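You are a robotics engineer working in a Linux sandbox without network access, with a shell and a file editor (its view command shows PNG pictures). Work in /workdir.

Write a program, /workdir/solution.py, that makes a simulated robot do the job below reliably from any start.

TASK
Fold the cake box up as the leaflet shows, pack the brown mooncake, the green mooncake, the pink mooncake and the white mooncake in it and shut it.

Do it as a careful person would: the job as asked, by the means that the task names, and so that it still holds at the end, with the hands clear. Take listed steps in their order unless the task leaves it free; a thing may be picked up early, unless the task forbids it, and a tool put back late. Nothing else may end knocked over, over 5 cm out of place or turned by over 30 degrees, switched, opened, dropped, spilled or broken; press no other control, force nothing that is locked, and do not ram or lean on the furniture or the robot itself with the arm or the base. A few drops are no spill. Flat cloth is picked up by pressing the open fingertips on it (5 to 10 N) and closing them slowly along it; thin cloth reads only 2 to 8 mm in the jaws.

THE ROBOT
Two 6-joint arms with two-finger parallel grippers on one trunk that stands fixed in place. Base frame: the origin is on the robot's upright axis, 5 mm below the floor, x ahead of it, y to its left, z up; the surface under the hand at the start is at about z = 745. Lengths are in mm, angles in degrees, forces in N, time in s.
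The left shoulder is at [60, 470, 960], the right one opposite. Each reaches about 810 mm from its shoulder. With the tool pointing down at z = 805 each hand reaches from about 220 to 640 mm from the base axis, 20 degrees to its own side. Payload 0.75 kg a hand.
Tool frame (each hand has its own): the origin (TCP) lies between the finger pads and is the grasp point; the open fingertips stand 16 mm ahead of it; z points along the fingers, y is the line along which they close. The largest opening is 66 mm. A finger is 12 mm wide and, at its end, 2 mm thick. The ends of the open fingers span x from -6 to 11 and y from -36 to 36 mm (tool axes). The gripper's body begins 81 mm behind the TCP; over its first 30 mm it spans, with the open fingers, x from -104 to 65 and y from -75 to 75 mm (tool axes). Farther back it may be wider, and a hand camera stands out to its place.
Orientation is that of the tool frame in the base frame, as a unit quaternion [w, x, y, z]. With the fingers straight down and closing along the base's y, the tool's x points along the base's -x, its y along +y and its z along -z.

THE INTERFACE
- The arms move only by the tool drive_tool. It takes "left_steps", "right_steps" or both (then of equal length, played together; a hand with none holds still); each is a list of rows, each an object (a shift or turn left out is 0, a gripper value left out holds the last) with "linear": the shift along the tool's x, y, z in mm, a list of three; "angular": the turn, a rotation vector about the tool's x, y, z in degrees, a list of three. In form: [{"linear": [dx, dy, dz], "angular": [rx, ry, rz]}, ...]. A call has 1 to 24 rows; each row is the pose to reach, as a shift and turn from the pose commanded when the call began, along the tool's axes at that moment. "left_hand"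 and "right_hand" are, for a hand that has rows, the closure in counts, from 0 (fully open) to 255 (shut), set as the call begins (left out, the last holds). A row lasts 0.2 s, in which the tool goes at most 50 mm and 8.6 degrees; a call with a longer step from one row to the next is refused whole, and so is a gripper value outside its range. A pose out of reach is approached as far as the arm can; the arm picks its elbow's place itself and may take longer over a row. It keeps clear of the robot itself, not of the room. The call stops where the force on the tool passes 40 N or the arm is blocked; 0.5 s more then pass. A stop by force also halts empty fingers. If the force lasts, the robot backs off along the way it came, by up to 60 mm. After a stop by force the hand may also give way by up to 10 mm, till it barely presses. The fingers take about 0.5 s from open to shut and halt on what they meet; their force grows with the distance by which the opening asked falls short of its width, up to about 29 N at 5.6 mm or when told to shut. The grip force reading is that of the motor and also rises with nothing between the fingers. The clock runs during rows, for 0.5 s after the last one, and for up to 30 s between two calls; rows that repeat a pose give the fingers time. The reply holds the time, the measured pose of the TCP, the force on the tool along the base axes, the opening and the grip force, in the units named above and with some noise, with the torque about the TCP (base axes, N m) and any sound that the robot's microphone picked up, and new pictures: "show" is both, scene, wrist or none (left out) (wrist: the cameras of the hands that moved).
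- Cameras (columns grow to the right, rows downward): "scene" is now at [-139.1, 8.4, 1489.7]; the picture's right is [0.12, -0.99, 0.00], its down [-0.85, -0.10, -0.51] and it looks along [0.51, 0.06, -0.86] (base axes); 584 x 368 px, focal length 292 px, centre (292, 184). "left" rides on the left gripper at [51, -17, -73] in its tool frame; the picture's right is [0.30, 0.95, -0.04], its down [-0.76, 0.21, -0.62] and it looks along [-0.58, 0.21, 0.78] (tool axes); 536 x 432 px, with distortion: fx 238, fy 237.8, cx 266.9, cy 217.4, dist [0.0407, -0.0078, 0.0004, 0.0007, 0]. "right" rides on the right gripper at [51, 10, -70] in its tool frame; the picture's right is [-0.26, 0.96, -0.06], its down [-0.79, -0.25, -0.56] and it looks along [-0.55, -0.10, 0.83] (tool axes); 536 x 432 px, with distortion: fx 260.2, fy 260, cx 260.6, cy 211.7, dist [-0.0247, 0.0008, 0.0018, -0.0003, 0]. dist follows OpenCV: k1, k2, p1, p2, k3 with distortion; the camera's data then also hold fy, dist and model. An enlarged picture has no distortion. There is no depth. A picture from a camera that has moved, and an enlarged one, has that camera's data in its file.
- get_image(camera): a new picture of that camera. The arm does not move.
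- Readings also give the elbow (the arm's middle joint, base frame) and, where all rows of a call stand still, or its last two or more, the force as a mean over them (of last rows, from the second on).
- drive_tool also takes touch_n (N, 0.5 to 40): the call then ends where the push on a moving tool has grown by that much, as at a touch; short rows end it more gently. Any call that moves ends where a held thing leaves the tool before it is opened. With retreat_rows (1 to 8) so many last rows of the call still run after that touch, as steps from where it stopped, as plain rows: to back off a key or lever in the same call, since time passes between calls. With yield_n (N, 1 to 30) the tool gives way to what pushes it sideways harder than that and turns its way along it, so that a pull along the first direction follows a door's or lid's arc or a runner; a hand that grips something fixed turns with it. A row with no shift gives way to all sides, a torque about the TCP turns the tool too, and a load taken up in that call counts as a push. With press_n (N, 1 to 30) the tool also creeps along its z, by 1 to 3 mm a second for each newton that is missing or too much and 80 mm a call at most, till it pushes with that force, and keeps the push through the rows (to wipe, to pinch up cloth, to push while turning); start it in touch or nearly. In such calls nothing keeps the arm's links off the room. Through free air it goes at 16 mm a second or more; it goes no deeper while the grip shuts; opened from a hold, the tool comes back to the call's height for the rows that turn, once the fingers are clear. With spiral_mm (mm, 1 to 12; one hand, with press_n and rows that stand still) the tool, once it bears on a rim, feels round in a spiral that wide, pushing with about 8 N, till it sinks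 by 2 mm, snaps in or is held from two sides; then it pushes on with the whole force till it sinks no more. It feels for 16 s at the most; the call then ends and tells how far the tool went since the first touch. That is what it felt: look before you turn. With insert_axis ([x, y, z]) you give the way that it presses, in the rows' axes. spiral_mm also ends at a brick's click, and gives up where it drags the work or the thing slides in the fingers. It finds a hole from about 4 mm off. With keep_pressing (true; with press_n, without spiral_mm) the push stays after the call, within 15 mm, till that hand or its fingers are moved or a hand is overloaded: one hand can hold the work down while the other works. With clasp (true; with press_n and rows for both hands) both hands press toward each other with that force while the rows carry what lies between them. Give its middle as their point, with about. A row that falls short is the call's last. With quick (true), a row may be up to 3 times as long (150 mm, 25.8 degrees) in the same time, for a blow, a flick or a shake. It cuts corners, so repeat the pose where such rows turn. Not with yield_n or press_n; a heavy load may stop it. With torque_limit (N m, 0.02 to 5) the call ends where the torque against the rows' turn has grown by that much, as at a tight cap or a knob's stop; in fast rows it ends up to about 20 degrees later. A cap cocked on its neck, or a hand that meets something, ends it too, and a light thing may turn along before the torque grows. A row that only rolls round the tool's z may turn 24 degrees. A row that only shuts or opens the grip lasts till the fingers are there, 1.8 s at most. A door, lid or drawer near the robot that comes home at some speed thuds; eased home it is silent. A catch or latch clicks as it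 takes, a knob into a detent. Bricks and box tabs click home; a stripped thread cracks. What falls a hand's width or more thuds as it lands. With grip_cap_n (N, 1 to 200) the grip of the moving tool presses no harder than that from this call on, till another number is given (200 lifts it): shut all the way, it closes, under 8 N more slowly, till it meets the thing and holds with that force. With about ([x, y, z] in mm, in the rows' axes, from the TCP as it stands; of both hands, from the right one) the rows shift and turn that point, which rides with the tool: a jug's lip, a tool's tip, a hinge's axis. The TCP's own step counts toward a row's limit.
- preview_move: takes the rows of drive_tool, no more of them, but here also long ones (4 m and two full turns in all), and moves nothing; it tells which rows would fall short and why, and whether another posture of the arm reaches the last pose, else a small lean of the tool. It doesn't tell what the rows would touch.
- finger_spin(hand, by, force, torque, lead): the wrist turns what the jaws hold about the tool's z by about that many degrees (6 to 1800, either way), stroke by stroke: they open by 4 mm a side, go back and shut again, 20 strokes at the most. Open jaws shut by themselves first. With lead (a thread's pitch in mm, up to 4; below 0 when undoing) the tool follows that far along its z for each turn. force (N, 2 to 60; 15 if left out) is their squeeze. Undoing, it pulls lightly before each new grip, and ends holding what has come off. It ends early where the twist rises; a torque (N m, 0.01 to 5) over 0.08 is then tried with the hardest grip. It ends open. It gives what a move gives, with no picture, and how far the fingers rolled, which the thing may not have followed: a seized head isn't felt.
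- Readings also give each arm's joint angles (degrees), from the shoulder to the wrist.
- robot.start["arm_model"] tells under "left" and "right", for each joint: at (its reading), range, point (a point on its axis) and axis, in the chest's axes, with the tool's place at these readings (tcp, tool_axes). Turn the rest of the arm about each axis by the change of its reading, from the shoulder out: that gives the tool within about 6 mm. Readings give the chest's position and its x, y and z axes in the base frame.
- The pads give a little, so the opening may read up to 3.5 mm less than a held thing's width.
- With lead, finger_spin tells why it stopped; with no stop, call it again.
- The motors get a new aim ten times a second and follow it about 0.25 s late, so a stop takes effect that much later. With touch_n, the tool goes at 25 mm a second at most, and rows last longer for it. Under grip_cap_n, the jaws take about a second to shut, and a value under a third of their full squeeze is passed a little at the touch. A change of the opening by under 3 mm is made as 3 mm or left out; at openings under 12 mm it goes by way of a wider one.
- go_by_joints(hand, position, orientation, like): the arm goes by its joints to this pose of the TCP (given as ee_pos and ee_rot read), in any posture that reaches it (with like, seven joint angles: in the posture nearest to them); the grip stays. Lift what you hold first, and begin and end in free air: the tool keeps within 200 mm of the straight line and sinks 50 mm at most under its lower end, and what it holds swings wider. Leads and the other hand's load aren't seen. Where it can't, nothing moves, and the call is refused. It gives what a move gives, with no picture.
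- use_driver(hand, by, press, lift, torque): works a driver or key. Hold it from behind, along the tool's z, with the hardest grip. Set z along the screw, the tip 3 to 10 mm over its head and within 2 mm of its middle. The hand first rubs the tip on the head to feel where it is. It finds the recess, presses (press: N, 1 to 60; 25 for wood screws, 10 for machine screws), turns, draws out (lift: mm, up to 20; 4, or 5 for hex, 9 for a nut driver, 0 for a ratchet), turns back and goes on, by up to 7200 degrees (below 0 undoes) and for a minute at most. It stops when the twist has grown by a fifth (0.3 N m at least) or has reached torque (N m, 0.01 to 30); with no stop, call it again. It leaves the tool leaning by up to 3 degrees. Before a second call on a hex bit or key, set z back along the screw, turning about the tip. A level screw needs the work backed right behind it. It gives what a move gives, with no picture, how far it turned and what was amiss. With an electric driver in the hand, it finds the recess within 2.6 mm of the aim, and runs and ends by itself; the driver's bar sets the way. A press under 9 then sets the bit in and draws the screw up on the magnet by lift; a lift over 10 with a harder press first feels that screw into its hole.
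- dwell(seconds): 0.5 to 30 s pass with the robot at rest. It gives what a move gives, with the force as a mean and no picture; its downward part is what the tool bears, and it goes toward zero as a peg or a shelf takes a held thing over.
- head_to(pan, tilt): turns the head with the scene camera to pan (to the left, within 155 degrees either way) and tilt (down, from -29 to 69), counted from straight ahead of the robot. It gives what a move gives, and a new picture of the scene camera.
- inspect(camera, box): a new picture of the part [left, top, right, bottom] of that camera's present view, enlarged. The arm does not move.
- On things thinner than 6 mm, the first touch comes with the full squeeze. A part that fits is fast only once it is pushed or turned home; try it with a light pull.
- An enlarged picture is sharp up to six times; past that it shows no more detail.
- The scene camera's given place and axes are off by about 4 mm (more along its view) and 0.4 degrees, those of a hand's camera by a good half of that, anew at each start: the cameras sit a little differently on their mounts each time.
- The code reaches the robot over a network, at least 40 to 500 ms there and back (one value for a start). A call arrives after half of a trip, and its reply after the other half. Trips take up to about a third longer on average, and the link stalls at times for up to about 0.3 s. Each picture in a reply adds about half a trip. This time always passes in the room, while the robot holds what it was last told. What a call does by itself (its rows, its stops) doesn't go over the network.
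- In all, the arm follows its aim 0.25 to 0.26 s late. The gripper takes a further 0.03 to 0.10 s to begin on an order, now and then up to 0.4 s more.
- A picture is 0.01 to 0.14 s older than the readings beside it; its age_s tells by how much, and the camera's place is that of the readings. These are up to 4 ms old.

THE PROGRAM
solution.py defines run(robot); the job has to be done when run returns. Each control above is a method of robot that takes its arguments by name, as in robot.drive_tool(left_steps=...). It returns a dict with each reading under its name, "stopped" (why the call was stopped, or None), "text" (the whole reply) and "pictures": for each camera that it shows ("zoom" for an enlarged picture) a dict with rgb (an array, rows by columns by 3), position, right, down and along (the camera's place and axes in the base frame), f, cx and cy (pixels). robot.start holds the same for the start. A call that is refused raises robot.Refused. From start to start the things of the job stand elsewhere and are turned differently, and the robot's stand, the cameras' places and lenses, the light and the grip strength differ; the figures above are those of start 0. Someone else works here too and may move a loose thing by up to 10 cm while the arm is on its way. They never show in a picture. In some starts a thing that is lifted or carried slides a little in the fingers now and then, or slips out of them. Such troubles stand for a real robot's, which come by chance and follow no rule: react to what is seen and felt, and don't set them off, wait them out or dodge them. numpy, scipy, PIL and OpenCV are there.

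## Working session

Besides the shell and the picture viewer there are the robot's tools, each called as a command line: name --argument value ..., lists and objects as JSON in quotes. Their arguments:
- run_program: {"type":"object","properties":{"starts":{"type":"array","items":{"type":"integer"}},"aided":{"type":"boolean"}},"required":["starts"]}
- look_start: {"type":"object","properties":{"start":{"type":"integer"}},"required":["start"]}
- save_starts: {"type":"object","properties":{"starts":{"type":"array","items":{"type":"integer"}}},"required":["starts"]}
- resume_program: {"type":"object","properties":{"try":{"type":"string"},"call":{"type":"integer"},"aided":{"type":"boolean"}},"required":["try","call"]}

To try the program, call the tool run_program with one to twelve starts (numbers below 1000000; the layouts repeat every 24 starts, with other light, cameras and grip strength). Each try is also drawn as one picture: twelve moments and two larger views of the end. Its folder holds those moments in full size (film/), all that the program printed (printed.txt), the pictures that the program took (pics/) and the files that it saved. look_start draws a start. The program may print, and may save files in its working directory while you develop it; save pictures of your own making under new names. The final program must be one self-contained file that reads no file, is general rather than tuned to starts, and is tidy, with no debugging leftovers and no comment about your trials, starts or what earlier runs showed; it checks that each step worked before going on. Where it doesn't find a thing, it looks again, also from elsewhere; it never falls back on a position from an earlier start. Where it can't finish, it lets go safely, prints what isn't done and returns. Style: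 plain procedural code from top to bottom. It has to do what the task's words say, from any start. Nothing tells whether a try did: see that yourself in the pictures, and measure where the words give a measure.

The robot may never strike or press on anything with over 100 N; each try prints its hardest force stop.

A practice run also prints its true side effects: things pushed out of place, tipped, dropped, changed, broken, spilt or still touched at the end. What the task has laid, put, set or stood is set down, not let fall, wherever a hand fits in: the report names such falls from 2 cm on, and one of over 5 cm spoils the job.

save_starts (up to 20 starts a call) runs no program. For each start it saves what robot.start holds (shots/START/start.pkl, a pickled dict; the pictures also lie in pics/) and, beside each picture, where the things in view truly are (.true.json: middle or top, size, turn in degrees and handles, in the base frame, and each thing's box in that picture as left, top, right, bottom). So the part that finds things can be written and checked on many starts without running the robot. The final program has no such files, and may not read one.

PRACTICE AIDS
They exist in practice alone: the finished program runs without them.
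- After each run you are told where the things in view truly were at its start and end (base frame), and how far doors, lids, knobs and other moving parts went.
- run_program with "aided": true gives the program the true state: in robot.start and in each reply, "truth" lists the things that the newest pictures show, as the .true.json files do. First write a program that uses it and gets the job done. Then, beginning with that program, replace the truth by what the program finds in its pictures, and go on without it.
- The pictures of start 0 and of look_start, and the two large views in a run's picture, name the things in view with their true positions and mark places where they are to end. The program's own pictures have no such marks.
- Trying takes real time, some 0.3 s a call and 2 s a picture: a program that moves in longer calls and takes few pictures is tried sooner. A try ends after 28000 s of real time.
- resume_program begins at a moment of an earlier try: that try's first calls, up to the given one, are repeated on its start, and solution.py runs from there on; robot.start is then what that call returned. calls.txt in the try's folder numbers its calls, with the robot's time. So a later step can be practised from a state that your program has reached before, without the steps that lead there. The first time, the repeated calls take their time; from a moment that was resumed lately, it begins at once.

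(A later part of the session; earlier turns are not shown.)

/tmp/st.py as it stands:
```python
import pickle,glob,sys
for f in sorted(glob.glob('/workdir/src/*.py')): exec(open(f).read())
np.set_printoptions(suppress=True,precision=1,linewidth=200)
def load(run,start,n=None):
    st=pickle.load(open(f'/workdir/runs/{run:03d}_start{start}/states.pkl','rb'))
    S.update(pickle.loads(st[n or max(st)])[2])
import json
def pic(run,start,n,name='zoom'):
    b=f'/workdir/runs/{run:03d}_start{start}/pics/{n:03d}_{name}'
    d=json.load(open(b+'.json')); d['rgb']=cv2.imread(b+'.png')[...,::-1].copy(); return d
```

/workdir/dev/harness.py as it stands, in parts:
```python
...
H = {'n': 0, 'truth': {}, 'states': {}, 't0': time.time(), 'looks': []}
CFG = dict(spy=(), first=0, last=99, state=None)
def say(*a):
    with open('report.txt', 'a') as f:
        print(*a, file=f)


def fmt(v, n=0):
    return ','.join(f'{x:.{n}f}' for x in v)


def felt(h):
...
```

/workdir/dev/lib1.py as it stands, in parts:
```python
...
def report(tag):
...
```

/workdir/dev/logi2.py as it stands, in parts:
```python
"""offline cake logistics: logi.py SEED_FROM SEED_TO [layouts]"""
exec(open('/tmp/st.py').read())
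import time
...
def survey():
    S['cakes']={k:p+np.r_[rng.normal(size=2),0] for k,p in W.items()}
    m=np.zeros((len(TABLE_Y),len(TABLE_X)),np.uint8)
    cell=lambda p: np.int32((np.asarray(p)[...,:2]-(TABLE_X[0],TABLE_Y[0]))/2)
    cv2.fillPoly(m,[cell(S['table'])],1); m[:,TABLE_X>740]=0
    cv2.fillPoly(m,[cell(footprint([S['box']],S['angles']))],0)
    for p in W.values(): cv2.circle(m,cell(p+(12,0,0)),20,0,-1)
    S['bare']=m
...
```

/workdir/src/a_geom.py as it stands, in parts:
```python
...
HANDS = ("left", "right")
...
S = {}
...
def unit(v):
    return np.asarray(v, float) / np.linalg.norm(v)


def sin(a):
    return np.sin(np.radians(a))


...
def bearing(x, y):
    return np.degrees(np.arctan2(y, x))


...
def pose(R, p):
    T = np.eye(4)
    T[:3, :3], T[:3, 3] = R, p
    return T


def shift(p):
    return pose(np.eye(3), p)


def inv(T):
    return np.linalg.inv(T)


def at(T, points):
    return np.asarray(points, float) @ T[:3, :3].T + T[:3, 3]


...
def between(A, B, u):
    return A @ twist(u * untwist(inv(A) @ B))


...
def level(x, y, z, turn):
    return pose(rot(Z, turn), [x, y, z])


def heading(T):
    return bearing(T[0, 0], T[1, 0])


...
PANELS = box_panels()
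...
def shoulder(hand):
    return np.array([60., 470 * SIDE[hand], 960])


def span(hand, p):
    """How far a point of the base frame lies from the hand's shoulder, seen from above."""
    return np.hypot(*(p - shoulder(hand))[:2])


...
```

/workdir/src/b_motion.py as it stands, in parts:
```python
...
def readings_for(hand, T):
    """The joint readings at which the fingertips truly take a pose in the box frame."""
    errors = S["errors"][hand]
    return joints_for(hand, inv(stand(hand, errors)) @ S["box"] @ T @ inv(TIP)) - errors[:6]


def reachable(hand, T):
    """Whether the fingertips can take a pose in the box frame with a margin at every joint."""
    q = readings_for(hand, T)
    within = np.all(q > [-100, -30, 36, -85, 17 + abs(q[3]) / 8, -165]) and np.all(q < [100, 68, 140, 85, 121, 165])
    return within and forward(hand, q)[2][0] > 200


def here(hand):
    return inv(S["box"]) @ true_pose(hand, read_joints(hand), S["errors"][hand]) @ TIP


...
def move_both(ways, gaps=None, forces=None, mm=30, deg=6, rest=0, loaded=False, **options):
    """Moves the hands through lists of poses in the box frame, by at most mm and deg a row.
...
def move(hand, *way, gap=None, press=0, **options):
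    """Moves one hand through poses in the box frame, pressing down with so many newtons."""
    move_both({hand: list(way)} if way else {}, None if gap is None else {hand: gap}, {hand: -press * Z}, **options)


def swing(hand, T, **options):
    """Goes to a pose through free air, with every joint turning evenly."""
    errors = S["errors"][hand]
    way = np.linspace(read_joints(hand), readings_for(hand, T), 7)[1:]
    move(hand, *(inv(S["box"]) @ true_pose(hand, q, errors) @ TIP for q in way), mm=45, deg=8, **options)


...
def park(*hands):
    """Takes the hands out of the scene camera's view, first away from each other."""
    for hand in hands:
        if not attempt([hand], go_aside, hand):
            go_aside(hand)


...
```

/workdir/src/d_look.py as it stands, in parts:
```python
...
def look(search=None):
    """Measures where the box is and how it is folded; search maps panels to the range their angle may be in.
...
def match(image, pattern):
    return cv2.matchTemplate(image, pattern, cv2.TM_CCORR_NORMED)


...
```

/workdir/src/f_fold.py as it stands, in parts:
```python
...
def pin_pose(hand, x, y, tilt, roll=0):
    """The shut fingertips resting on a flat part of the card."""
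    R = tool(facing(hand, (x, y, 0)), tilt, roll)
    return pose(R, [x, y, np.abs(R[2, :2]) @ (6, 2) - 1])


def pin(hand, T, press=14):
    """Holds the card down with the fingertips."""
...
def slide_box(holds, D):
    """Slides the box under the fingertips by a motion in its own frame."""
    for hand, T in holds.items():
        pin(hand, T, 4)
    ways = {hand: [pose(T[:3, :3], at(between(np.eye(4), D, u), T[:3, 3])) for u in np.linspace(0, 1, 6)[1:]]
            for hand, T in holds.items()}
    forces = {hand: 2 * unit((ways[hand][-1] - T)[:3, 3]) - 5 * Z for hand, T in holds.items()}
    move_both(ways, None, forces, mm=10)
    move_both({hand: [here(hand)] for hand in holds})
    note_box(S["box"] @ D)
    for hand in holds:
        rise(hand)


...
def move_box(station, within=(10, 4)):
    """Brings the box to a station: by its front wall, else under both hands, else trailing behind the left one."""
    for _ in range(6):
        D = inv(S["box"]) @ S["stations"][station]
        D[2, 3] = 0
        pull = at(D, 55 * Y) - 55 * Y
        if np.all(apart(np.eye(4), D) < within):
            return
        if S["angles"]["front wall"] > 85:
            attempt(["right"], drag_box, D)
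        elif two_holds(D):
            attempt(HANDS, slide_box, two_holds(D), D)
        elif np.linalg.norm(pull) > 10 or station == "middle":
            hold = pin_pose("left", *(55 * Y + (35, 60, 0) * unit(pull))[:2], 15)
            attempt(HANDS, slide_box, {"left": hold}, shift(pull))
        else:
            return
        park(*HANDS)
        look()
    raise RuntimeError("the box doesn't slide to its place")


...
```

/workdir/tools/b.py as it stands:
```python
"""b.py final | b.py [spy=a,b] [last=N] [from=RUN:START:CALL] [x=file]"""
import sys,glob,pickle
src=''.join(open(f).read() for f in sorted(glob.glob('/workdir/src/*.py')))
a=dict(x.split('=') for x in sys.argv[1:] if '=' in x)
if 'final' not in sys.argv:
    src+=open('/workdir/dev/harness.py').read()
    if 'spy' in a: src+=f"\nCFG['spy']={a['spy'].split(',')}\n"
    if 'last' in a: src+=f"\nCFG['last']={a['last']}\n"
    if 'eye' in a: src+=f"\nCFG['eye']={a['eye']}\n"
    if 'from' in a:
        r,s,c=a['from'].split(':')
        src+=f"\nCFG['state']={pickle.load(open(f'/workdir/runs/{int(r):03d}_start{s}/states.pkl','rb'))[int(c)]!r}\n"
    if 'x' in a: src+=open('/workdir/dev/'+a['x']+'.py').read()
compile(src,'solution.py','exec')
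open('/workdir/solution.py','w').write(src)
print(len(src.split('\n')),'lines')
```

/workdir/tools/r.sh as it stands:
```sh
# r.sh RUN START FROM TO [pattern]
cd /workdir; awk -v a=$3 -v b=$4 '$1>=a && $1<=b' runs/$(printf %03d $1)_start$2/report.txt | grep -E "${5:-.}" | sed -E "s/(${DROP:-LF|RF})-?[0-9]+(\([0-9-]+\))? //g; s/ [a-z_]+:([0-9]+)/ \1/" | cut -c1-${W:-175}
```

```bash
cd /workdir && cat > dev/slides.py <<'E'
exec(open('/tmp/st.py').read())
import re
rows=[]
for f in sorted(sum((glob.glob(f'/workdir/runs/{int(r):03d}_start*/report.txt') for r in sys.argv[1:]),[])):
    last=None;pins={};end=None
    for l in open(f):
        m=re.match(r'(\d+) L .* at (-?\d+),(-?\d+),(-?\d+) ',l)
        if m:
            B=level(int(m[2]),int(m[3]),0,int(m[4]))
            if end and last is not None:
                D=inv(last)@B
                for h,(p,e,F) in end.items():
                    p0,e0,F0=pins[h]
                    went=(p-p0)[:2]; got=(at(D,p0)-p0)[:2]
                    tilt=min((0,15,28),key=lambda t:abs(6*sin(t)-1-(p0-e0)[2]))
                    if np.linalg.norm(went)>20: rows.append((h,len(end),tilt,f.split('/')[-2],int(m[1]),np.linalg.norm(went),got@went/(went@went),F0[2],F[2],span({'l':'left','r':'right'}[h],at(last,p0)),(bearing(*(last[:2,:2]@went))-bearing(*(at(last,p0)-shoulder({'l':'left','r':'right'}[h]))[:2])+180)%360-180))
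            last=B;end=None
        elif ' . pin:' in l or ' . slide_box:' in l:
            d={h:tuple(np.array(eval(x.replace('-0,','0,'))) for x in (a,b,c)) for h,a,b,c in re.findall(r'\| ([lr]) (\S+) e (\S+) g\S+ F (\S+)',l)}
            if ' . pin:' in l: pins.update(d)
            elif end is None: end=d
import collections
G=collections.defaultdict(list)
for r in rows:G[r[:3]].append(r)
for k in sorted(G): print(k,len(G[k]),np.percentile([r[6]*100 for r in G[k]],[0,10,25,50,75]).round())
for r in sorted(rows):
    if r[6]<.6 or r[2]==28: print(*r[:5],'d%.0f got%.2f F%.0f>%.0f span%.0f dir%.0f'%r[5:])
E
python3 dev/slides.py 70 71 72 73 74 76 77 79
```

```text
('l', 1, 15) 16 [86. 89. 90. 92. 94.]
('l', 2, 0) 52 [63. 79. 85. 89. 93.]
('r', 2, 0) 23 [74. 84. 90. 92. 93.]
('r', 2, 15) 26 [12. 62. 72. 79. 88.]
('r', 2, 28) 15 [ 3.  4. 24. 56. 73.]
r 2 15 073_start29 143 d28 got0.48 F5>8 span611 dir137
r 2 15 079_start2406 242 d125 got0.12 F5>6 span639 dir135
r 2 28 073_start29 109 d127 got0.51 F6>2 span664 dir149
r 2 28 073_start29 126 d69 got0.60 F4>7 span645 dir145
r 2 28 073_start31 106 d100 got0.79 F7>10 span677 dir152
r 2 28 073_start94 108 d67 got0.90 F4>10 span665 dir155
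r 2 28 074_start41 101 d139 got0.88 F6>6 span651 dir-122
r 2 28 074_start53 117 d127 got0.56 F4>5 span662 dir148
r 2 28 074_start54 131 d150 got0.39 F6>2 span679 dir147
r 2 28 074_start54 151 d107 got0.66 F5>10 span674 dir143
r 2 28 077_start1016 130 d74 got0.79 F6>8 span653 dir150
r 2 28 079_start2406 125 d157 got0.03 F6>1 span678 dir145
r 2 28 079_start2406 146 d156 got0.05 F7>4 span667 dir140
r 2 28 079_start2406 166 d147 got0.12 F5>3 span661 dir139
r 2 28 079_start2406 186 d131 got0.03 F7>5 span647 dir138
r 2 28 079_start2406 262 d112 got0.35 F5>7 span680 dir145
r 2 28 079_start2406 282 d76 got0.58 F6>8 span648 dir142
```

```bash
cd /workdir && cat > dev/xslide.py <<'E'


def trial(press, mm, tilt, roll, gap, turn=-6):
    B = S['box']
    D = shift([0, 225, 0]) @ level(0, 0, 0, turn) @ shift([0, -225, 0])
    T = pin_pose('right', -20, -160, tilt, roll)
    if not reachable('right', T):
        say('TRIAL unreachable', tilt, roll, readings_for('right', T))
        return
    pin('left', pin_pose('left', 0, 225, 0), 4)
    swing('right', shift(90 * Z) @ T, gap=gap)
    move('right', shift(6 * Z) @ T, mm=20)
    move('right', T, mm=2, press=min(press, 2))
    move('right', T, press=press)
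    out = []
    for u in (.5, 1):
        U = pose(T[:3, :3], at(between(np.eye(4), D, u), T[:3, 3]))
        move_both({'right': [U]}, None, {'right': .4 * press * unit((U - T)[:3, 3]) - press * Z}, mm=mm)
        out.append(f"z{here('right')[2, 3]:.1f} F{fmt(felt('right'))} R{fmt(np.array(S['reply']['right_force']) @ S['box'][:3, :3])}")
    move_both({hand: [here(hand)] for hand in HANDS})
    went = (here('right') - T)[:2, 3]
    span0 = span('right', at(B, T[:3, 3]))
    park(*HANDS)
    look()
    got = (at(inv(B) @ S['box'], T[:3, 3]) - T[:3, 3])[:2]
    say(H['n'], f'TRIAL press{press} mm{mm} tilt{tilt} roll{roll} gap{gap} turn{turn} span{span0:.0f} d{np.linalg.norm(went):.0f} got {got @ went / (went @ went):.2f}', *out)


def move_box(station, within=None):
    for _ in range(2):
        D = inv(S["box"]) @ level(440, 165, S['box'][2, 3], heading(S['box']))
        pull = at(D, 55 * Y) - 55 * Y
        slide_box({"left": pin_pose("left", *(55 * Y + (35, 60, 0) * unit(pull))[:2], 15)}, shift(pull))
        park(*HANDS)
        look()
    h = heading(S['box'])
    for a in ((5, 10, 28, 0, 0), (12, 10, 28, 0, 0), (1.5, 10, 28, 0, 0), (5, 2, 28, 0, 0), (5, 10, 28, 0, 12), (5, 10, 28, 90, 0), (5, 10, 28, -90, 0), (5, 10, 28, 45, 0), (5, 10, 20, 0, 0)):
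        trial(*a)
        if abs(h - heading(S['box'])) > 1.5:
            trial(*a, turn=round(h - heading(S['box']), 1))
    raise ValueError
E
python3 tools/b.py last=0 x=xslide
```

```text
1984 lines
```

run_program --starts '[2406]' --aided true

```text
start 2406: the program ran to its end; ended at 238 s after 105 calls; force stops 0; side effects: none; picture: runs/080_start2406/film.png
truly, at the start (base frame, mm): cake box middle [398.0, 308.0, 741.0], turned 46.0 degrees; brown mooncake middle [321.0, -23.0, 753.0], turned -119.0 degrees; cake box inside top [397.0, 310.0, 742.0], turned 46.0 degrees; green mooncake middle [479.0, -309.0, 753.0], turned 41.0 degrees; pink mooncake middle [409.0, -289.0, 753.0], turned -88.0 degrees; white mooncake middle [467.0, -64.0, 753.0], turned 174.0 degrees; cake box left front ear middle [396.0, 157.0, 741.0], turned to -0.0 degrees (shut 90.0, open 0.0); cake box left side middle [321.0, 227.0, 741.0], turned to 0.0 degrees (shut 90.0, open 0.0); cake box front wall middle [473.0, 238.0, 741.0], turned to -0.0 degrees (shut 90.0, open 0.0); cake box wall top middle [494.0, 218.0, 741.0], turned to -0.0 degrees (shut 90.0, open 0.0); cake box inner wall middle [514.0, 198.0, 741.0], turned to -0.0 degrees (shut 90.0, open 0.0); cake box left back ear middle [248.0, 297.0, 741.0], turned to 0.0 degrees (shut 90.0, open 0.0); cake box right front ear middle [550.0, 319.0, 741.0], turned to -0.0 degrees (shut 90.0, open 0.0); cake box back wall middle [324.0, 379.0, 741.0], turned to -0.0 degrees (shut 90.0, open 0.0); cake box right side middle [476.0, 390.0, 741.0], turned to -0.0 degrees (shut 90.0, open 0.0); cake box right back ear middle [402.0, 460.0, 741.0], turned to 0.0 degrees (shut 90.0, open 0.0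)
truly, at the end (base frame, mm): cake box middle [442.0, 163.0, 741.0], turned 43.0 degrees; brown mooncake middle [526.0, -155.0, 753.0], turned -134.0 degrees; cake box inside top [441.0, 164.0, 742.0], turned 43.0 degrees; green mooncake middle [479.0, -309.0, 753.0], turned 41.0 degrees; pink mooncake middle [503.0, -237.0, 753.0], turned -28.0 degrees; white mooncake middle [555.0, -343.0, 753.0], turned 133.0 degrees; cake box lid flap middle [242.0, 375.0, 741.0], turned to 0.0 degrees (shut 90.0, open 0.0); cake box right lid wing middle [377.0, 380.0, 741.0], turned to 0.0 degrees (shut 90.0, open 0.0); cake box lid middle [305.0, 308.0, 741.0], turned to 0.0 degrees (shut 90.0, open 0.0); cake box right back ear middle [454.0, 314.0, 741.0], turned to 0.0 degrees (shut 90.0, open 0.0); cake box left lid wing middle [229.0, 240.0, 741.0], turned to 0.0 degrees (shut 90.0, open 0.0); cake box back wall middle [372.0, 237.0, 741.0], turned to -0.0 degrees (shut 90.0, open 0.0)
truly, parts that move: cake box left front ear turns from 90 (shut) to 0 (open) degrees: -0 at the start, -0 to -0 on the way, 0 at the end; cake box left side turns from 90 (shut) to 0 (open) degrees: 0 at the start, 0 to 0 on the way, 0 at the end; cake box front wall turns from 90 (shut) to 0 (open) degrees: -0 at the start, -0 to -0 on the way, 0 at the end; cake box wall top turns from 90 (shut) to 0 (open) degrees: -0 at the start, -0 to -0 on the way, 0 at the end; cake box inner wall turns from 90 (shut) to 0 (open) degrees: -0 at the start, -0 to -0 on the way, 0 at the end; cake box left back ear turns from 90 (shut) to 0 (open) degrees: 0 at the start, 0 to 0.1 on the way, 0.1 at the end; cake box right front ear turns from 90 (shut) to 0 (open) degrees: -0 at the start, -0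 to -0 on the way, 0 at the end; cake box back wall turns from 90 (shut) to 0 (open) degrees: -0 at the start, -0 to -0 on the way, -0 at the end
FAILED 105 ValueError()
```

```bash
cd /workdir && grep -E 'TRIAL|!!' runs/080_start2406/report.txt | cut -c1-170
```

```text
TRIAL unreachable 28 0 [47.8 80.1 14.2 -5.2 60.   3.5]
TRIAL unreachable 28 0 [47.8 80.1 14.2 -5.2 60.   3.5]
TRIAL unreachable 28 0 [47.8 80.1 14.2 -5.2 60.   3.5]
TRIAL unreachable 28 0 [47.8 80.1 14.2 -5.2 60.   3.5]
TRIAL unreachable 28 0 [47.8 80.1 14.2 -5.2 60.   3.5]
TRIAL unreachable 28 90 [47.6 76.7 21.7 -5.  55.9 93.2]
TRIAL unreachable 28 -90 [ 48.1  76.7  21.7  -5.3  55.9 -86.2]
TRIAL unreachable 28 45 [47.7 78.4 17.6 -5.1 58.2 48.3]
TRIAL unreachable 20 0 [47.8 80.  12.2 -5.2 70.1  3.5]
105 !! FAILED Traceback (most recent call last):
```

```bash
cd /workdir && sed -i 's/level(440, 165,/level(420, 128,/' dev/xslide.py && python3 tools/b.py last=0 x=xslide
```

```text
1984 lines
```

run_program --starts '[2406]' --aided true

```text
start 2406: the program ran to its end; ended at 774 s after 376 calls; force stops 0; side effects: none; picture: runs/081_start2406/film.png
truly, at the start (base frame, mm): cake box middle [398.0, 308.0, 741.0], turned 46.0 degrees; brown mooncake middle [321.0, -23.0, 753.0], turned -119.0 degrees; cake box inside top [397.0, 310.0, 742.0], turned 46.0 degrees; green mooncake middle [479.0, -309.0, 753.0], turned 41.0 degrees; pink mooncake middle [409.0, -289.0, 753.0], turned -88.0 degrees; white mooncake middle [467.0, -64.0, 753.0], turned 174.0 degrees; cake box left front ear middle [396.0, 157.0, 741.0], turned to -0.0 degrees (shut 90.0, open 0.0); cake box left side middle [321.0, 227.0, 741.0], turned to 0.0 degrees (shut 90.0, open 0.0);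 cake box front wall middle [473.0, 238.0, 741.0], turned to -0.0 degrees (shut 90.0, open 0.0); cake box wall top middle [494.0, 218.0, 741.0], turned to -0.0 degrees (shut 90.0, open 0.0); cake box inner wall middle [514.0, 198.0, 741.0], turned to -0.0 degrees (shut 90.0, open 0.0); cake box left back ear middle [248.0, 297.0, 741.0], turned to 0.0 degrees (shut 90.0, open 0.0); cake box right front ear middle [550.0, 319.0, 741.0], turned to -0.0 degrees (shut 90.0, open 0.0); cake box back wall middle [324.0, 379.0, 741.0], turned to -0.0 degrees (shut 90.0, open 0.0); cake box right side middle [476.0, 390.0, 741.0], turned to -0.0 degrees (shut 90.0, open 0.0); cake box right back ear middle [402.0, 460.0, 741.0], turned to 0.0 degrees (shut 90.0, open 0.0)
truly, at the end (base frame, mm): cake box middle [431.0, 122.0, 741.0], turned 43.0 degrees; brown mooncake middle [526.0, -155.0, 753.0], turned -130.0 degrees; cake box inside top [430.0, 123.0, 742.0], turned 43.0 degrees; green mooncake middle [479.0, -309.0, 753.0], turned 41.0 degrees; pink mooncake middle [504.0, -237.0, 753.0], turned -27.0 degrees; white mooncake middle [555.0, -343.0, 753.0], turned 134.0 degrees; cake box right lid wing middle [367.0, 339.0, 741.0], turned to 0.1 degrees (shut 90.0, open 0.0); cake box lid flap middle [232.0, 335.0, 741.0], turned to 0.1 degrees (shut 90.0, open 0.0); cake box lid middle [295.0, 267.0, 741.0], turned to -0.0 degrees (shut 90.0, open 0.0); cake box right back ear middle [444.0, 272.0, 741.0], turned to 0.0 degrees (shut 90.0, open 0.0); cake box left lid wing middle [219.0, 201.0, 741.0], turned to 0.1 degrees (shut 90.0, open 0.0); cake box back wall middle [361.0, 196.0, 741.0], turned to 0.0 degrees (shut 90.0, open 0.0)
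truly, parts that move: cake box left front ear turns from 90 (shut) to 0 (open) degrees: -0 at the start, -0 to -0 on the way, 0 at the end; cake box left side turns from 90 (shut) to 0 (open) degrees: 0 at the start, 0 to 0 on the way, 0 at the end; cake box front wall turns from 90 (shut) to 0 (open) degrees: -0 at the start, -0 to -0 on the way, -0 at the end; cake box wall top turns from 90 (shut) to 0 (open) degrees: -0 at the start, -0.1 to -0 on the way, -0.1 at the end; cake box inner wall turns from 90 (shut) to 0 (open) degrees: -0 at the start, -0 to 0.1 on the way, 0.1 at the end; cake box left back ear turns from 90 (shut) to 0 (open) degrees: 0 at the start, 0 to 0.1 on the way, 0.1 at the end; cake box right front ear turns from 90 (shut) to 0 (open) degrees: -0 at the start, -0 to -0 on the way, 0 at the end; cake box back wall turns from 90 (shut) to 0 (open) degrees: -0 at the start, -0 to -0 on the way, 0 at the end
FAILED 376 ValueError()
```

```bash
cd /workdir && grep -E 'TRIAL|!!' runs/081_start2406/report.txt | cut -c1-170
```

```text
123 TRIAL press5 mm10 tilt28 roll0 gap0 turn-6 span661 d37 got 0.43 z4.7 F-2,-1,10 R17,-1,8 z4.5 F-1,-1,10 R13,-1,8
141 TRIAL press5 mm10 tilt28 roll0 gap0 turn2.1 span645 d13 got 0.86 z4.3 F-3,-0,8 R-17,-0,15 z4.4 F-3,-0,7 R-17,-1,14
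160 TRIAL press12 mm10 tilt28 roll0 gap0 turn-6 span656 d42 got 0.67 z4.6 F-4,-1,21 R19,-1,17 z4.4 F-4,-2,21 R19,-1,16
178 TRIAL press12 mm10 tilt28 roll0 gap0 turn4.8 span628 d31 got 0.75 z4.4 F-7,-0,14 R-19,-1,22 z4.5 F-6,-0,12 R-19,-2,21
196 TRIAL press1.5 mm10 tilt28 roll0 gap0 turn-6 span652 d37 got 0.20 z4.4 F-2,-1,6 R15,-1,3 z4.7 F-0,-1,4 R14,0,2
214 TRIAL press1.5 mm10 tilt28 roll0 gap0 turn2.5 span644 d18 got 0.12 z4.5 F-2,0,3 R-14,0,8 z4.4 F1,0,1 R-18,1,8
232 TRIAL press5 mm2 tilt28 roll0 gap0 turn-6 span646 d36 got 0.09 z4.6 F-2,-1,11 R16,-0,8 z4.8 F-3,-1,11 R15,0,7
250 TRIAL press5 mm2 tilt28 roll0 gap0 turn2.7 span643 d17 got 0.17 z4.4 F-3,0,7 R-19,-0,14 z4.3 F-4,-0,7 R-18,-1,14
268 TRIAL press5 mm10 tilt28 roll0 gap12 turn-6 span646 d37 got 0.29 z4.7 F-3,-1,11 R16,-0,8 z4.6 F-4,-1,12 R15,-0,9
286 TRIAL press5 mm10 tilt28 roll0 gap12 turn4.0 span635 d25 got 0.47 z4.4 F-3,-0,7 R-17,-1,15 z4.4 F-2,0,7 R-18,-2,15
304 TRIAL press5 mm10 tilt28 roll90 gap0 turn-6 span647 d37 got 0.09 z2.6 F-3,-1,11 R15,-1,7 z2.3 F-1,-1,9 R15,-1,7
322 TRIAL press5 mm10 tilt28 roll90 gap0 turn2.9 span643 d19 got 0.87 z2.2 F-2,-0,7 R-16,-1,13 z2.1 F-2,-0,6 R-18,-0,15
340 TRIAL press5 mm10 tilt28 roll-90 gap0 turn-6 span660 d37 got 0.12 z2.2 F-1,-1,9 R16,-0,8 z2.3 F-3,-1,11 R15,-2,9
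358 TRIAL press5 mm10 tilt28 roll45 gap0 turn-6 span655 d38 got 0.13 z4.4 F-2,-1,10 R15,-1,8 z4.2 F-1,-1,9 R16,-1,9
376 TRIAL press5 mm10 tilt28 roll45 gap0 turn2.1 span650 d13 got 0.85 z3.7 F-3,-0,6 R-18,-0,14 z3.9 F-3,-0,7 R-18,-1,14
TRIAL unreachable 20 0 [46.1 69.1 34.4 -5.2 58.8  3.6]
376 !! FAILED Traceback (most recent call last):
```

```bash
cd /workdir && python3 - <<'E'
s=open('dev/xslide.py').read()
s=s.replace("for u in (.5, 1):","for u in (1,):")
a=s.index("    h = heading(S['box'])")
s=s[:a]+'''    h = heading(S['box'])
    for a in ((12, 20, 28, 0, 0), (5, 25, 28, 0, 0), (17, 10, 28, 0, 0), (9, 20, 28, 0, 0), (12, 10, 28, 0, 0)):
        trial(*a, turn=-10)
        if abs(h - heading(S['box'])) > 1.5:
            trial(*a, turn=round(h - heading(S['box']), 1))
    pull = np.array([-70., -25, 0])
    slide_box({"left": pin_pose("left", *(55 * Y + (35, 60, 0) * unit(pull))[:2], 15)}, shift(pull))
    park(*HANDS)
    look()
    h = heading(S['box'])
    for a in ((5, 10, 0, 0, 0), (5, 10, 8, 0, 0), (5, 10, 15, 0, 0), (12, 20, 15, 0, 0)):
        trial(*a, turn=-7)
        if abs(h - heading(S['box'])) > 1.5:
            trial(*a, turn=round(h - heading(S['box']), 1))
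    raise ValueError
'''
open('dev/xslide.py','w').write(s)
E
python3 tools/b.py last=0 x=xslide
```

```text
1993 lines
```

run_program --starts '[2406]' --aided true

```text
start 2406: the program ran to its end; ended at 821 s after 398 calls; force stops 0; side effects: none; picture: runs/082_start2406/film.png
truly, at the start (base frame, mm): cake box middle [398.0, 308.0, 741.0], turned 46.0 degrees; brown mooncake middle [321.0, -23.0, 753.0], turned -119.0 degrees; cake box inside top [397.0, 310.0, 742.0], turned 46.0 degrees; green mooncake middle [479.0, -309.0, 753.0], turned 41.0 degrees; pink mooncake middle [409.0, -289.0, 753.0], turned -88.0 degrees; white mooncake middle [467.0, -64.0, 753.0], turned 174.0 degrees; cake box left front ear middle [396.0, 157.0, 741.0], turned to -0.0 degrees (shut 90.0, open 0.0); cake box left side middle [321.0, 227.0, 741.0], turned to 0.0 degrees (shut 90.0, open 0.0); cake box front wall middle [473.0, 238.0, 741.0], turned to -0.0 degrees (shut 90.0, open 0.0); cake box wall top middle [494.0, 218.0, 741.0], turned to -0.0 degrees (shut 90.0, open 0.0); cake box inner wall middle [514.0, 198.0, 741.0], turned to -0.0 degrees (shut 90.0, open 0.0); cake box left back ear middle [248.0, 297.0, 741.0], turned to 0.0 degrees (shut 90.0, open 0.0); cake box right front ear middle [550.0, 319.0, 741.0], turned to -0.0 degrees (shut 90.0, open 0.0); cake box back wall middle [324.0, 379.0, 741.0], turned to -0.0 degrees (shut 90.0, open 0.0); cake box right side middle [476.0, 390.0, 741.0], turned to -0.0 degrees (shut 90.0, open 0.0); cake box right back ear middle [402.0, 460.0, 741.0], turned to 0.0 degrees (shut 90.0, open 0.0)
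truly, at the end (base frame, mm): cake box middle [399.0, 50.0, 741.0], turned 38.0 degrees; brown mooncake middle [526.0, -164.0, 753.0], turned -120.0 degrees; cake box inside top [397.0, 51.0, 742.0], turned 38.0 degrees; green mooncake middle [479.0, -309.0, 753.0], turned 41.0 degrees; pink mooncake middle [501.0, -237.0, 753.0], turned -28.0 degrees; white mooncake middle [554.0, -344.0, 753.0], turned 133.0 degrees; cake box lid flap middle [221.0, 281.0, 741.0], turned to 0.1 degrees (shut 90.0, open 0.0); cake box right lid wing middle [355.0, 272.0, 741.0], turned to 0.1 degrees (shut 90.0, open 0.0); cake box lid middle [277.0, 208.0, 741.0], turned to 0.0 degrees (shut 90.0, open 0.0); cake box right back ear middle [425.0, 199.0, 741.0], turned to 0.0 degrees (shut 90.0, open 0.0)
truly, parts that move: cake box left front ear turns from 90 (shut) to 0 (open) degrees: -0 at the start, -0 to -0 on the way, 0 at the end; cake box left side turns from 90 (shut) to 0 (open) degrees: 0 at the start, 0 to 0 on the way, 0 at the end; cake box front wall turns from 90 (shut) to 0 (open) degrees: -0 at the start, -0 to 0.1 on the way, 0 at the end; cake box wall top turns from 90 (shut) to 0 (open) degrees: -0 at the start, -0.1 to -0 on the way, -0 at the end; cake box inner wall turns from 90 (shut) to 0 (open) degrees: -0 at the start, -0 to 0.1 on the way, 0 at the end; cake box left back ear turns from 90 (shut) to 0 (open) degrees: 0 at the start, 0 to 0.1 on the way, 0 at the end; cake box right front ear turns from 90 (shut) to 0 (open) degrees: -0 at the start, -0 to -0 on the way, 0 at the end; cake box back wall turns from 90 (shut) to 0 (open) degrees: -0 at the start, -0 to -0 on the way, -0 at the end
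FAILED 398 ValueError()
```

```bash
cd /workdir && grep -E 'TRIAL|!!' runs/082_start2406/report.txt | sed 's/ roll0 gap0//' | cut -c1-120
```

```text
123 TRIAL press12 mm20 tilt28 turn-10 span660 d66 got 0.64 z4.9 F-6,-2,24 R18,-2,15
141 TRIAL press12 mm20 tilt28 turn6.1 span618 d39 got 0.71 z4.9 F-5,-0,13 R-18,-2,21
158 TRIAL press5 mm25 tilt28 turn-10 span645 d63 got 0.32 z5.1 F-4,-2,12 R14,-1,9
175 TRIAL press5 mm25 tilt28 turn5.0 span625 d34 got 0.52 z4.8 F-3,-0,7 R-18,-3,15
193 TRIAL press17 mm10 tilt28 turn-10 span643 d68 got 0.79 z4.9 F-8,-3,32 R23,-1,21
211 TRIAL press17 mm10 tilt28 turn10.5 span590 d69 got 0.76 z4.3 F-6,-1,15 R-22,-3,26
229 TRIAL press9 mm20 tilt28 turn-10 span641 d64 got 0.52 z4.9 F-4,-2,18 R15,-1,12
247 TRIAL press9 mm20 tilt28 turn8.0 span607 d53 got 0.58 z4.9 F-3,-0,10 R-16,-2,17
265 TRIAL press12 mm10 tilt28 turn-10 span637 d67 got 0.67 z5.0 F-6,-3,24 R17,-1,15
283 TRIAL press12 mm10 tilt28 turn10.6 span593 d70 got 0.76 z4.8 F-4,-0,12 R-19,-3,22
TRIAL unreachable 0 0 [43.9 67.8 35.  -5.2 79.5  3.6]
311 TRIAL press5 mm10 tilt8 turn-7 span586 d43 got 0.40 z3.0 F1,-1,11 R13,-2,9
328 TRIAL press5 mm10 tilt8 turn2.5 span569 d17 got 0.72 z2.6 F-2,-0,6 R-19,-2,14
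345 TRIAL press5 mm10 tilt15 turn-7 span582 d45 got 0.39 z3.9 F-1,-1,12 R14,-1,8
362 TRIAL press5 mm10 tilt15 turn3.3 span564 d24 got 0.61 z3.8 F-1,-0,6 R-17,-1,13
380 TRIAL press12 mm20 tilt15 turn-7 span578 d48 got 0.66 z4.0 F-1,-2,21 R16,-1,15
398 TRIAL press12 mm20 tilt15 turn5.9 span547 d40 got 0.68 z3.5 F-4,-0,12 R-18,-1,21
398 !! FAILED Traceback (most recent call last):
```

```bash
cd /workdir && python3 - <<'E'
import sys;sys.path.insert(0,'tools');from ed import *
sub('''    """Slides the box under the fingertips by a motion in its own frame."""''','''    """Slides the box under the fingertips by a motion in its own frame; in a turn, the outer hand presses harder."""''')
sub('''    forces = {hand: 2 * unit((ways[hand][-1] - T)[:3, 3]) - 5 * Z for hand, T in holds.items()}
''','''    pulls = {hand: (ways[hand][-1] - T)[:3, 3] for hand, T in holds.items()}
    least = min(map(np.linalg.norm, pulls.values()))
    forces = {hand: (11 - 6 * least / np.linalg.norm(pull)) * (.4 * unit(pull) - Z) for hand, pull in pulls.items()}
''')
sub('''else trailing behind the left one."""
    for _ in range(6):''','''else trailing behind the left one."""
    for _ in range(14):''')
E
cat > dev/xlid.py <<'E'


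_k, _n, _keep = pickle.loads(CFG['state'])
_keep['box'] = level(399, -26, _keep['box'][2, 3], -3)
_keep['angles'].update({a: 89 for a in PANELS if 'ear' in a or 'side' in a})
_keep['angles'].update({'front wall': 89.5, 'wall top': 82, 'inner wall': 97, 'left wing': 88, 'right wing': 88, 'lid flap': 58, 'back wall': 38, 'lid': 2})
_keep['cakes'] = {}
CFG['state'] = pickle.dumps((7, 780, _keep))
_shut = shut_lid


def shut_lid():
    survey()
    _shut()
E
python3 tools/b.py from=79:2411:143 x=xlid spy=brace,push_lid
```

```text
1961 lines
```

resume_program --try "078_start2411" --call 780 --aided true

```text
start 2411: the program ran to its end; ended at 1630 s after 19 calls; force stops 0; side effects: none; picture: runs/083_start2411/film.png
truly, at the start (base frame, mm): cake box middle [486.0, 288.0, 735.0], turned -32.0 degrees; brown mooncake middle [423.0, -79.0, 747.0], turned -118.0 degrees; cake box inside top [487.0, 289.0, 736.0], turned -32.0 degrees; green mooncake middle [290.0, -183.0, 747.0], turned -1.0 degrees; pink mooncake middle [583.0, -70.0, 747.0], turned 150.0 degrees; white mooncake middle [529.0, 21.0, 747.0], turned -173.0 degrees; cake box left front ear middle [336.0, 260.0, 735.0], turned to -0.0 degrees (shut 90.0, open 0.0); cake box wall top middle [416.0, 176.0, 735.0], turned to -0.0 degrees (shut 90.0, open 0.0); cake box front wall middle [431.0, 201.0, 735.0], turned to -0.0 degrees (shut 90.0, open 0.0); cake box inner wall middle [401.0, 152.0, 735.0], turned to -0.0 degrees (shut 90.0, open 0.0); cake box left side middle [391.0, 347.0, 735.0], turned to -0.0 degrees (shut 90.0, open 0.0); cake box right front ear middle [526.0, 141.0, 735.0], turned to -0.0 degrees (shut 90.0, open 0.0); cake box left back ear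 middle [445.0, 433.0, 735.0], turned to 0.0 degrees (shut 90.0, open 0.0); cake box right side middle [581.0, 228.0, 735.0], turned to -0.0 degrees (shut 90.0, open 0.0); cake box back wall middle [540.0, 374.0, 735.0], turned to -0.0 degrees (shut 90.0, open 0.0); cake box right back ear middle [635.0, 314.0, 735.0], turned to 0.0 degrees (shut 90.0, open 0.0)
truly, at the end (base frame, mm): cake box middle [405.0, -21.0, 735.0], turned 8.0 degrees; brown mooncake middle [436.0, 13.0, 750.0], turned -90.0 degrees; cake box inside top [405.0, -20.0, 736.0], turned 8.0 degrees; green mooncake middle [370.0, 5.0, 750.0], turned -27.0 degrees; pink mooncake middle [441.0, -45.0, 750.0], turned -162.0 degrees; white mooncake middle [376.0, -53.0, 750.0], turned -87.0 degrees; cake box lid flap middle [376.0, 182.0, 880.0], turned to 59.4 degrees (shut 90.0, open 0.0); cake box lid middle [381.0, 147.0, 804.0], turned to 38.4 degrees (shut 90.0, open 0.0)
truly, parts that move: cake box left front ear turns from 90 (shut) to 0 (open) degrees: -0 at the start, -20.4 to 147.6 on the way, 89.6 at the end; cake box wall top turns from 90 (shut) to 0 (open) degrees: -0 at the start, -0.1 to 85.3 on the way, 82.4 at the end; cake box front wall turns from 90 (shut) to 0 (open) degrees: -0 at the start, -3.8 to 92 on the way, 89.5 at the end; cake box inner wall turns from 90 (shut) to 0 (open) degrees: -0 at the start, -0 to 123.8 on the way, 96.7 at the end; cake box left side turns from 90 (shut) to 0 (open) degrees: -0 at the start, -0 to 143.7 on the way, 88.9 at the end; cake box right front ear turns from 90 (shut) to 0 (open) degrees: -0 at the start, -12.4 to 147.8 on the way, 89.6 at the end; cake box left back ear turns from 90 (shut) to 0 (open) degrees: 0 at the start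, -20.4 to 148.3 on the way, 84.5 at the end; cake box right side turns from 90 (shut) to 0 (open) degrees: -0 at the start, -0 to 140.6 on the way, 88.9 at the end
FAILED 799 RuntimeError("the box doesn't look as it should")
```

```bash
cd /workdir && ls -d runs/083*; DROP='LF|RF|LS|RS|FW|WT|IW' W=200 sh tools/r.sh 83 2411 780 999 | head -32
```

```text
runs/083_start2411
790 !! look failed 0.14315975 LID38 FL59 box 3,11,-2 y-4 t0
790 !! attempt failed shut_lid the box doesn't look as it should
799 !! look failed 0.12512551 LID38 FL59 box 3,11,-2 y-4 t0
799 !! FAILED the box doesn't look as it should
```

```bash
cd /workdir && sed -i "s/level(399, -26, _keep\['box'\]\[2, 3\], -3)/level(405, -21, _keep['box'][2, 3], 8)/; s/'back wall': 38, 'lid': 2/'back wall': 15, 'lid': 38/" dev/xlid.py && cat >> dev/xlid.py <<'E'


_mb = move_both


def move_both(ways, gaps=None, forces=None, **k):
    if len(ways) == 2 and len(ways['left']) > 2 and 'push_lid' in CFG['spy']:
        for T in ways['left']:
            _mb({'left': [T], 'right': ways['right']}, gaps, forces, **k)
    else:
        _mb(ways, gaps, forces, **k)
E
python3 tools/b.py from=79:2411:143 x=xlid spy=brace,push_lid; grep -h ' L raise_back_wall' runs/07[0-47]_*/report.txt | sed -E 's/.* at ([-0-9,]+) .*(BW[-0-9()]+) ?(LID[-0-9()]+)?.*/\2\3/' | tr '\n' ' '
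```

```text
1972 lines
BW39LID17 BW34(40)LID7 BW36(40)LID7 BW5(-0)LID-7(0) BW5(-0)LID-8(0) BW6(-0)LID-9(0) BW2LID-4(0) BW5(-0)LID-7(0) BW2LID-3(0) BW7(-0)LID-9(0) BW3(-0)LID-5(0) BW41LID7 BW34(40)LID8 BW33(40)LID9 BW36(40)LID6 BW36(40)LID6 BW34LID10(2) BW34LID7 BW35LID10(3) BW36LID18 BW36LID6(0) BW35LID7 BW37LID9(5) BW36LID5(0) BW33LID9(0) BW38LID8 
```

resume_program --try "078_start2411" --call 780 --aided true

```text
start 2411: the program ran to its end; ended at 2265 s after 394 calls; force stops 0; side effects: none; picture: runs/084_start2411/film.png
truly, at the start (base frame, mm): cake box middle [486.0, 288.0, 735.0], turned -32.0 degrees; brown mooncake middle [423.0, -79.0, 747.0], turned -118.0 degrees; cake box inside top [487.0, 289.0, 736.0], turned -32.0 degrees; green mooncake middle [290.0, -183.0, 747.0], turned -1.0 degrees; pink mooncake middle [583.0, -70.0, 747.0], turned 150.0 degrees; white mooncake middle [529.0, 21.0, 747.0], turned -173.0 degrees; cake box left front ear middle [336.0, 260.0, 735.0], turned to -0.0 degrees (shut 90.0, open 0.0); cake box wall top middle [416.0, 176.0, 735.0], turned to -0.0 degrees (shut 90.0, open 0.0); cake box front wall middle [431.0, 201.0, 735.0], turned to -0.0 degrees (shut 90.0, open 0.0); cake box inner wall middle [401.0, 152.0, 735.0], turned to -0.0 degrees (shut 90.0, open 0.0); cake box left side middle [391.0, 347.0, 735.0], turned to -0.0 degrees (shut 90.0, open 0.0); cake box right front ear middle [526.0, 141.0, 735.0], turned to -0.0 degrees (shut 90.0, open 0.0); cake box left back ear middle [445.0, 433.0, 735.0], turned to 0.0 degrees (shut 90.0, open 0.0); cake box right side middle [581.0, 228.0, 735.0], turned to -0.0 degrees (shut 90.0, open 0.0); cake box back wall middle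 [540.0, 374.0, 735.0], turned to -0.0 degrees (shut 90.0, open 0.0); cake box right back ear middle [635.0, 314.0, 735.0], turned to 0.0 degrees (shut 90.0, open 0.0)
truly, at the end (base frame, mm): 
truly, parts that move: cake box left front ear turns from 90 (shut) to 0 (open) degrees: -0 at the start, -0 to 90.1 on the way, 89.6 at the end; cake box wall top turns from 90 (shut) to 0 (open) degrees: -0 at the start, -0 to 82.6 on the way, 82 at the end; cake box front wall turns from 90 (shut) to 0 (open) degrees: -0 at the start, -0 to 90.6 on the way, 89.5 at the end; cake box inner wall turns from 90 (shut) to 0 (open) degrees: -0 at the start, -0 to 97.1 on the way, 97.1 at the end; cake box left side turns from 90 (shut) to 0 (open) degrees: -0 at the start, -0 to 89 on the way, 88.9 at the end; cake box right front ear turns from 90 (shut) to 0 (open) degrees: -0 at the start, -0 to -0 on the way, -0 at the end; cake box left back ear turns from 90 (shut) to 0 (open) degrees: 0 at the start, 0 to 168.6 on the way, 89.4 at the end; cake box right side turns from 90 (shut) to 0 (open) degrees: -0 at the start, -0 to 89 on the way, 88.9 at the end
FAILED 1174 RuntimeError("the lid doesn't stay shut")
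```

```bash
cd /workdir && DROP='LF|RF|LS|RS|FW|WT|IW|FL' W=200 sh tools/r.sh 84 2411 780 999 | sed -E 's/ e [-0-9.,]+//g' | head -20
```

```text
782 L 945 t1529 at 404,-25,8 m0.10 LB89 RB89 BW15 LID38 LW88 RW88 | box 2,4,-2 y-0 t0
784 S brown 438,7(2,-6) green 371,0(1,-5) pink 442,-51(1,-6) white 376,-59(0,-6)
785 . 1590 | r 25.5,-102.0,98.4 g11/0 F -2,-1,-3 | LB84 RB85 BW14 LID38 RW88 box 2,4,-2 y-0 t0
787 . 1591 | r 29.3,-80.2,49.4 g11/0 F -1,-1,-1 | LB84 RB85 BW14 LID38 RW88 box 2,4,-2 y-0 t0
789 . 1592 | r 31.8,-75.9,50.2 g11/1 F -2,-2,-2 | LB84 RB85 BW14 LID38 RW88 box 2,4,-2 y-0 t0
791 . 1593 | r 33.0,-75.6,45.7 g13/5 F 3,1,5 | LB84 RB85 BW14 LID38 RW88 box 2,4,-2 y-0 t0
793 . 1631 | l -19.1,331.0,188.6 g0/16 F -2,2,-6 | LB84 RB85 BW14 LID38 RW88 box 2,4,-2 y-0 t0
795 . 1632 | l -20.7,214.1,99.8 g0/16 F 4,-6,-6 | LB84 RB85 BW14 LID38 LW89 RW88 box 2,4,-2 y-0 t0
797 . 1633 | l -24.3,151.7,134.6 g0/16 F -0,1,1 | r 33.1,-75.1,45.9 g13/4 F 3,-1,5 | LB84 BW14 LID57 LW89 RW88 box 2,5,-2 y-0 t0
799 . 1633 | l -24.1,119.7,114.7 g0/16 F -8,15,9 | r 33.0,-75.0,45.9 g13/4 F 3,-1,5 | LB84 BW27 LID68 LW89 RW88 box 2,5,-2 y-0 t0
801 . 1633 | l -23.1,101.7,91.2 g0/16 F 4,-6,-6 | r 33.0,-75.0,45.9 g13/4 F 3,-1,5 | LB84 BW30 LID79 LW89 RW88 box 2,5,-2 y-0 t0
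803 . 1633 | l -16.7,93.3,75.7 g0/16 F -7,18,14 | r 34.3,-77.7,45.9 g13/5 F 3,-2,6 | LB97 BW34 LID79 LW89 RW88 box -5,-3,-2 y8 t0
805 . 1633 | l -11.4,75.6,77.3 g0/16 F -10,27,22 R -12,28,17 | r 43.3,-90.1,45.7 g14/6 F 1,-7,8 | LB107 BW38 LID77 LW89 RW88 box 2,-16,-2 y10 t0
810 L 1666 t1564 at 398,-50,26 m0.03 LB89(168) RB89 BW80(75) LID67(72) LW88(102) RW88(107) | box 3,3,-2 y-0 t0
813 !! 1682  left hand out of reach, approached as far as the arm can: row 2 (row 2: joint 6 at its end (1 is at the shoulder); short by 3.0 mm and 1.0 degrees)
813 !! attempt failed tuck_lid a pose was out of reach
815 !! 424  left hand out of reach, approached as far as the arm can: row 1 (row 1: joint 6 at its end (1 is at the shoulder); short by 9.0 mm and 1.0 degrees)
825 L 1706 t1600 at 399,-51,26 m0.06 LB89 RB89 BW31 LID46 LW88 RW88 | box 3,4,-2 y0 t0
826 . 1590 | r 24.9,-98.6,99.0 g11/0 F -0,0,-3 | LB102 RB101 BW35 LID40 RW88 box 3,4,-2 y0 t0
828 . 1591 | r 30.6,-77.7,54.9 g11/0 F -1,-0,-1 | LB102 RB101 BW35 LID40 RW88 box 3,4,-2 y0 t0
```

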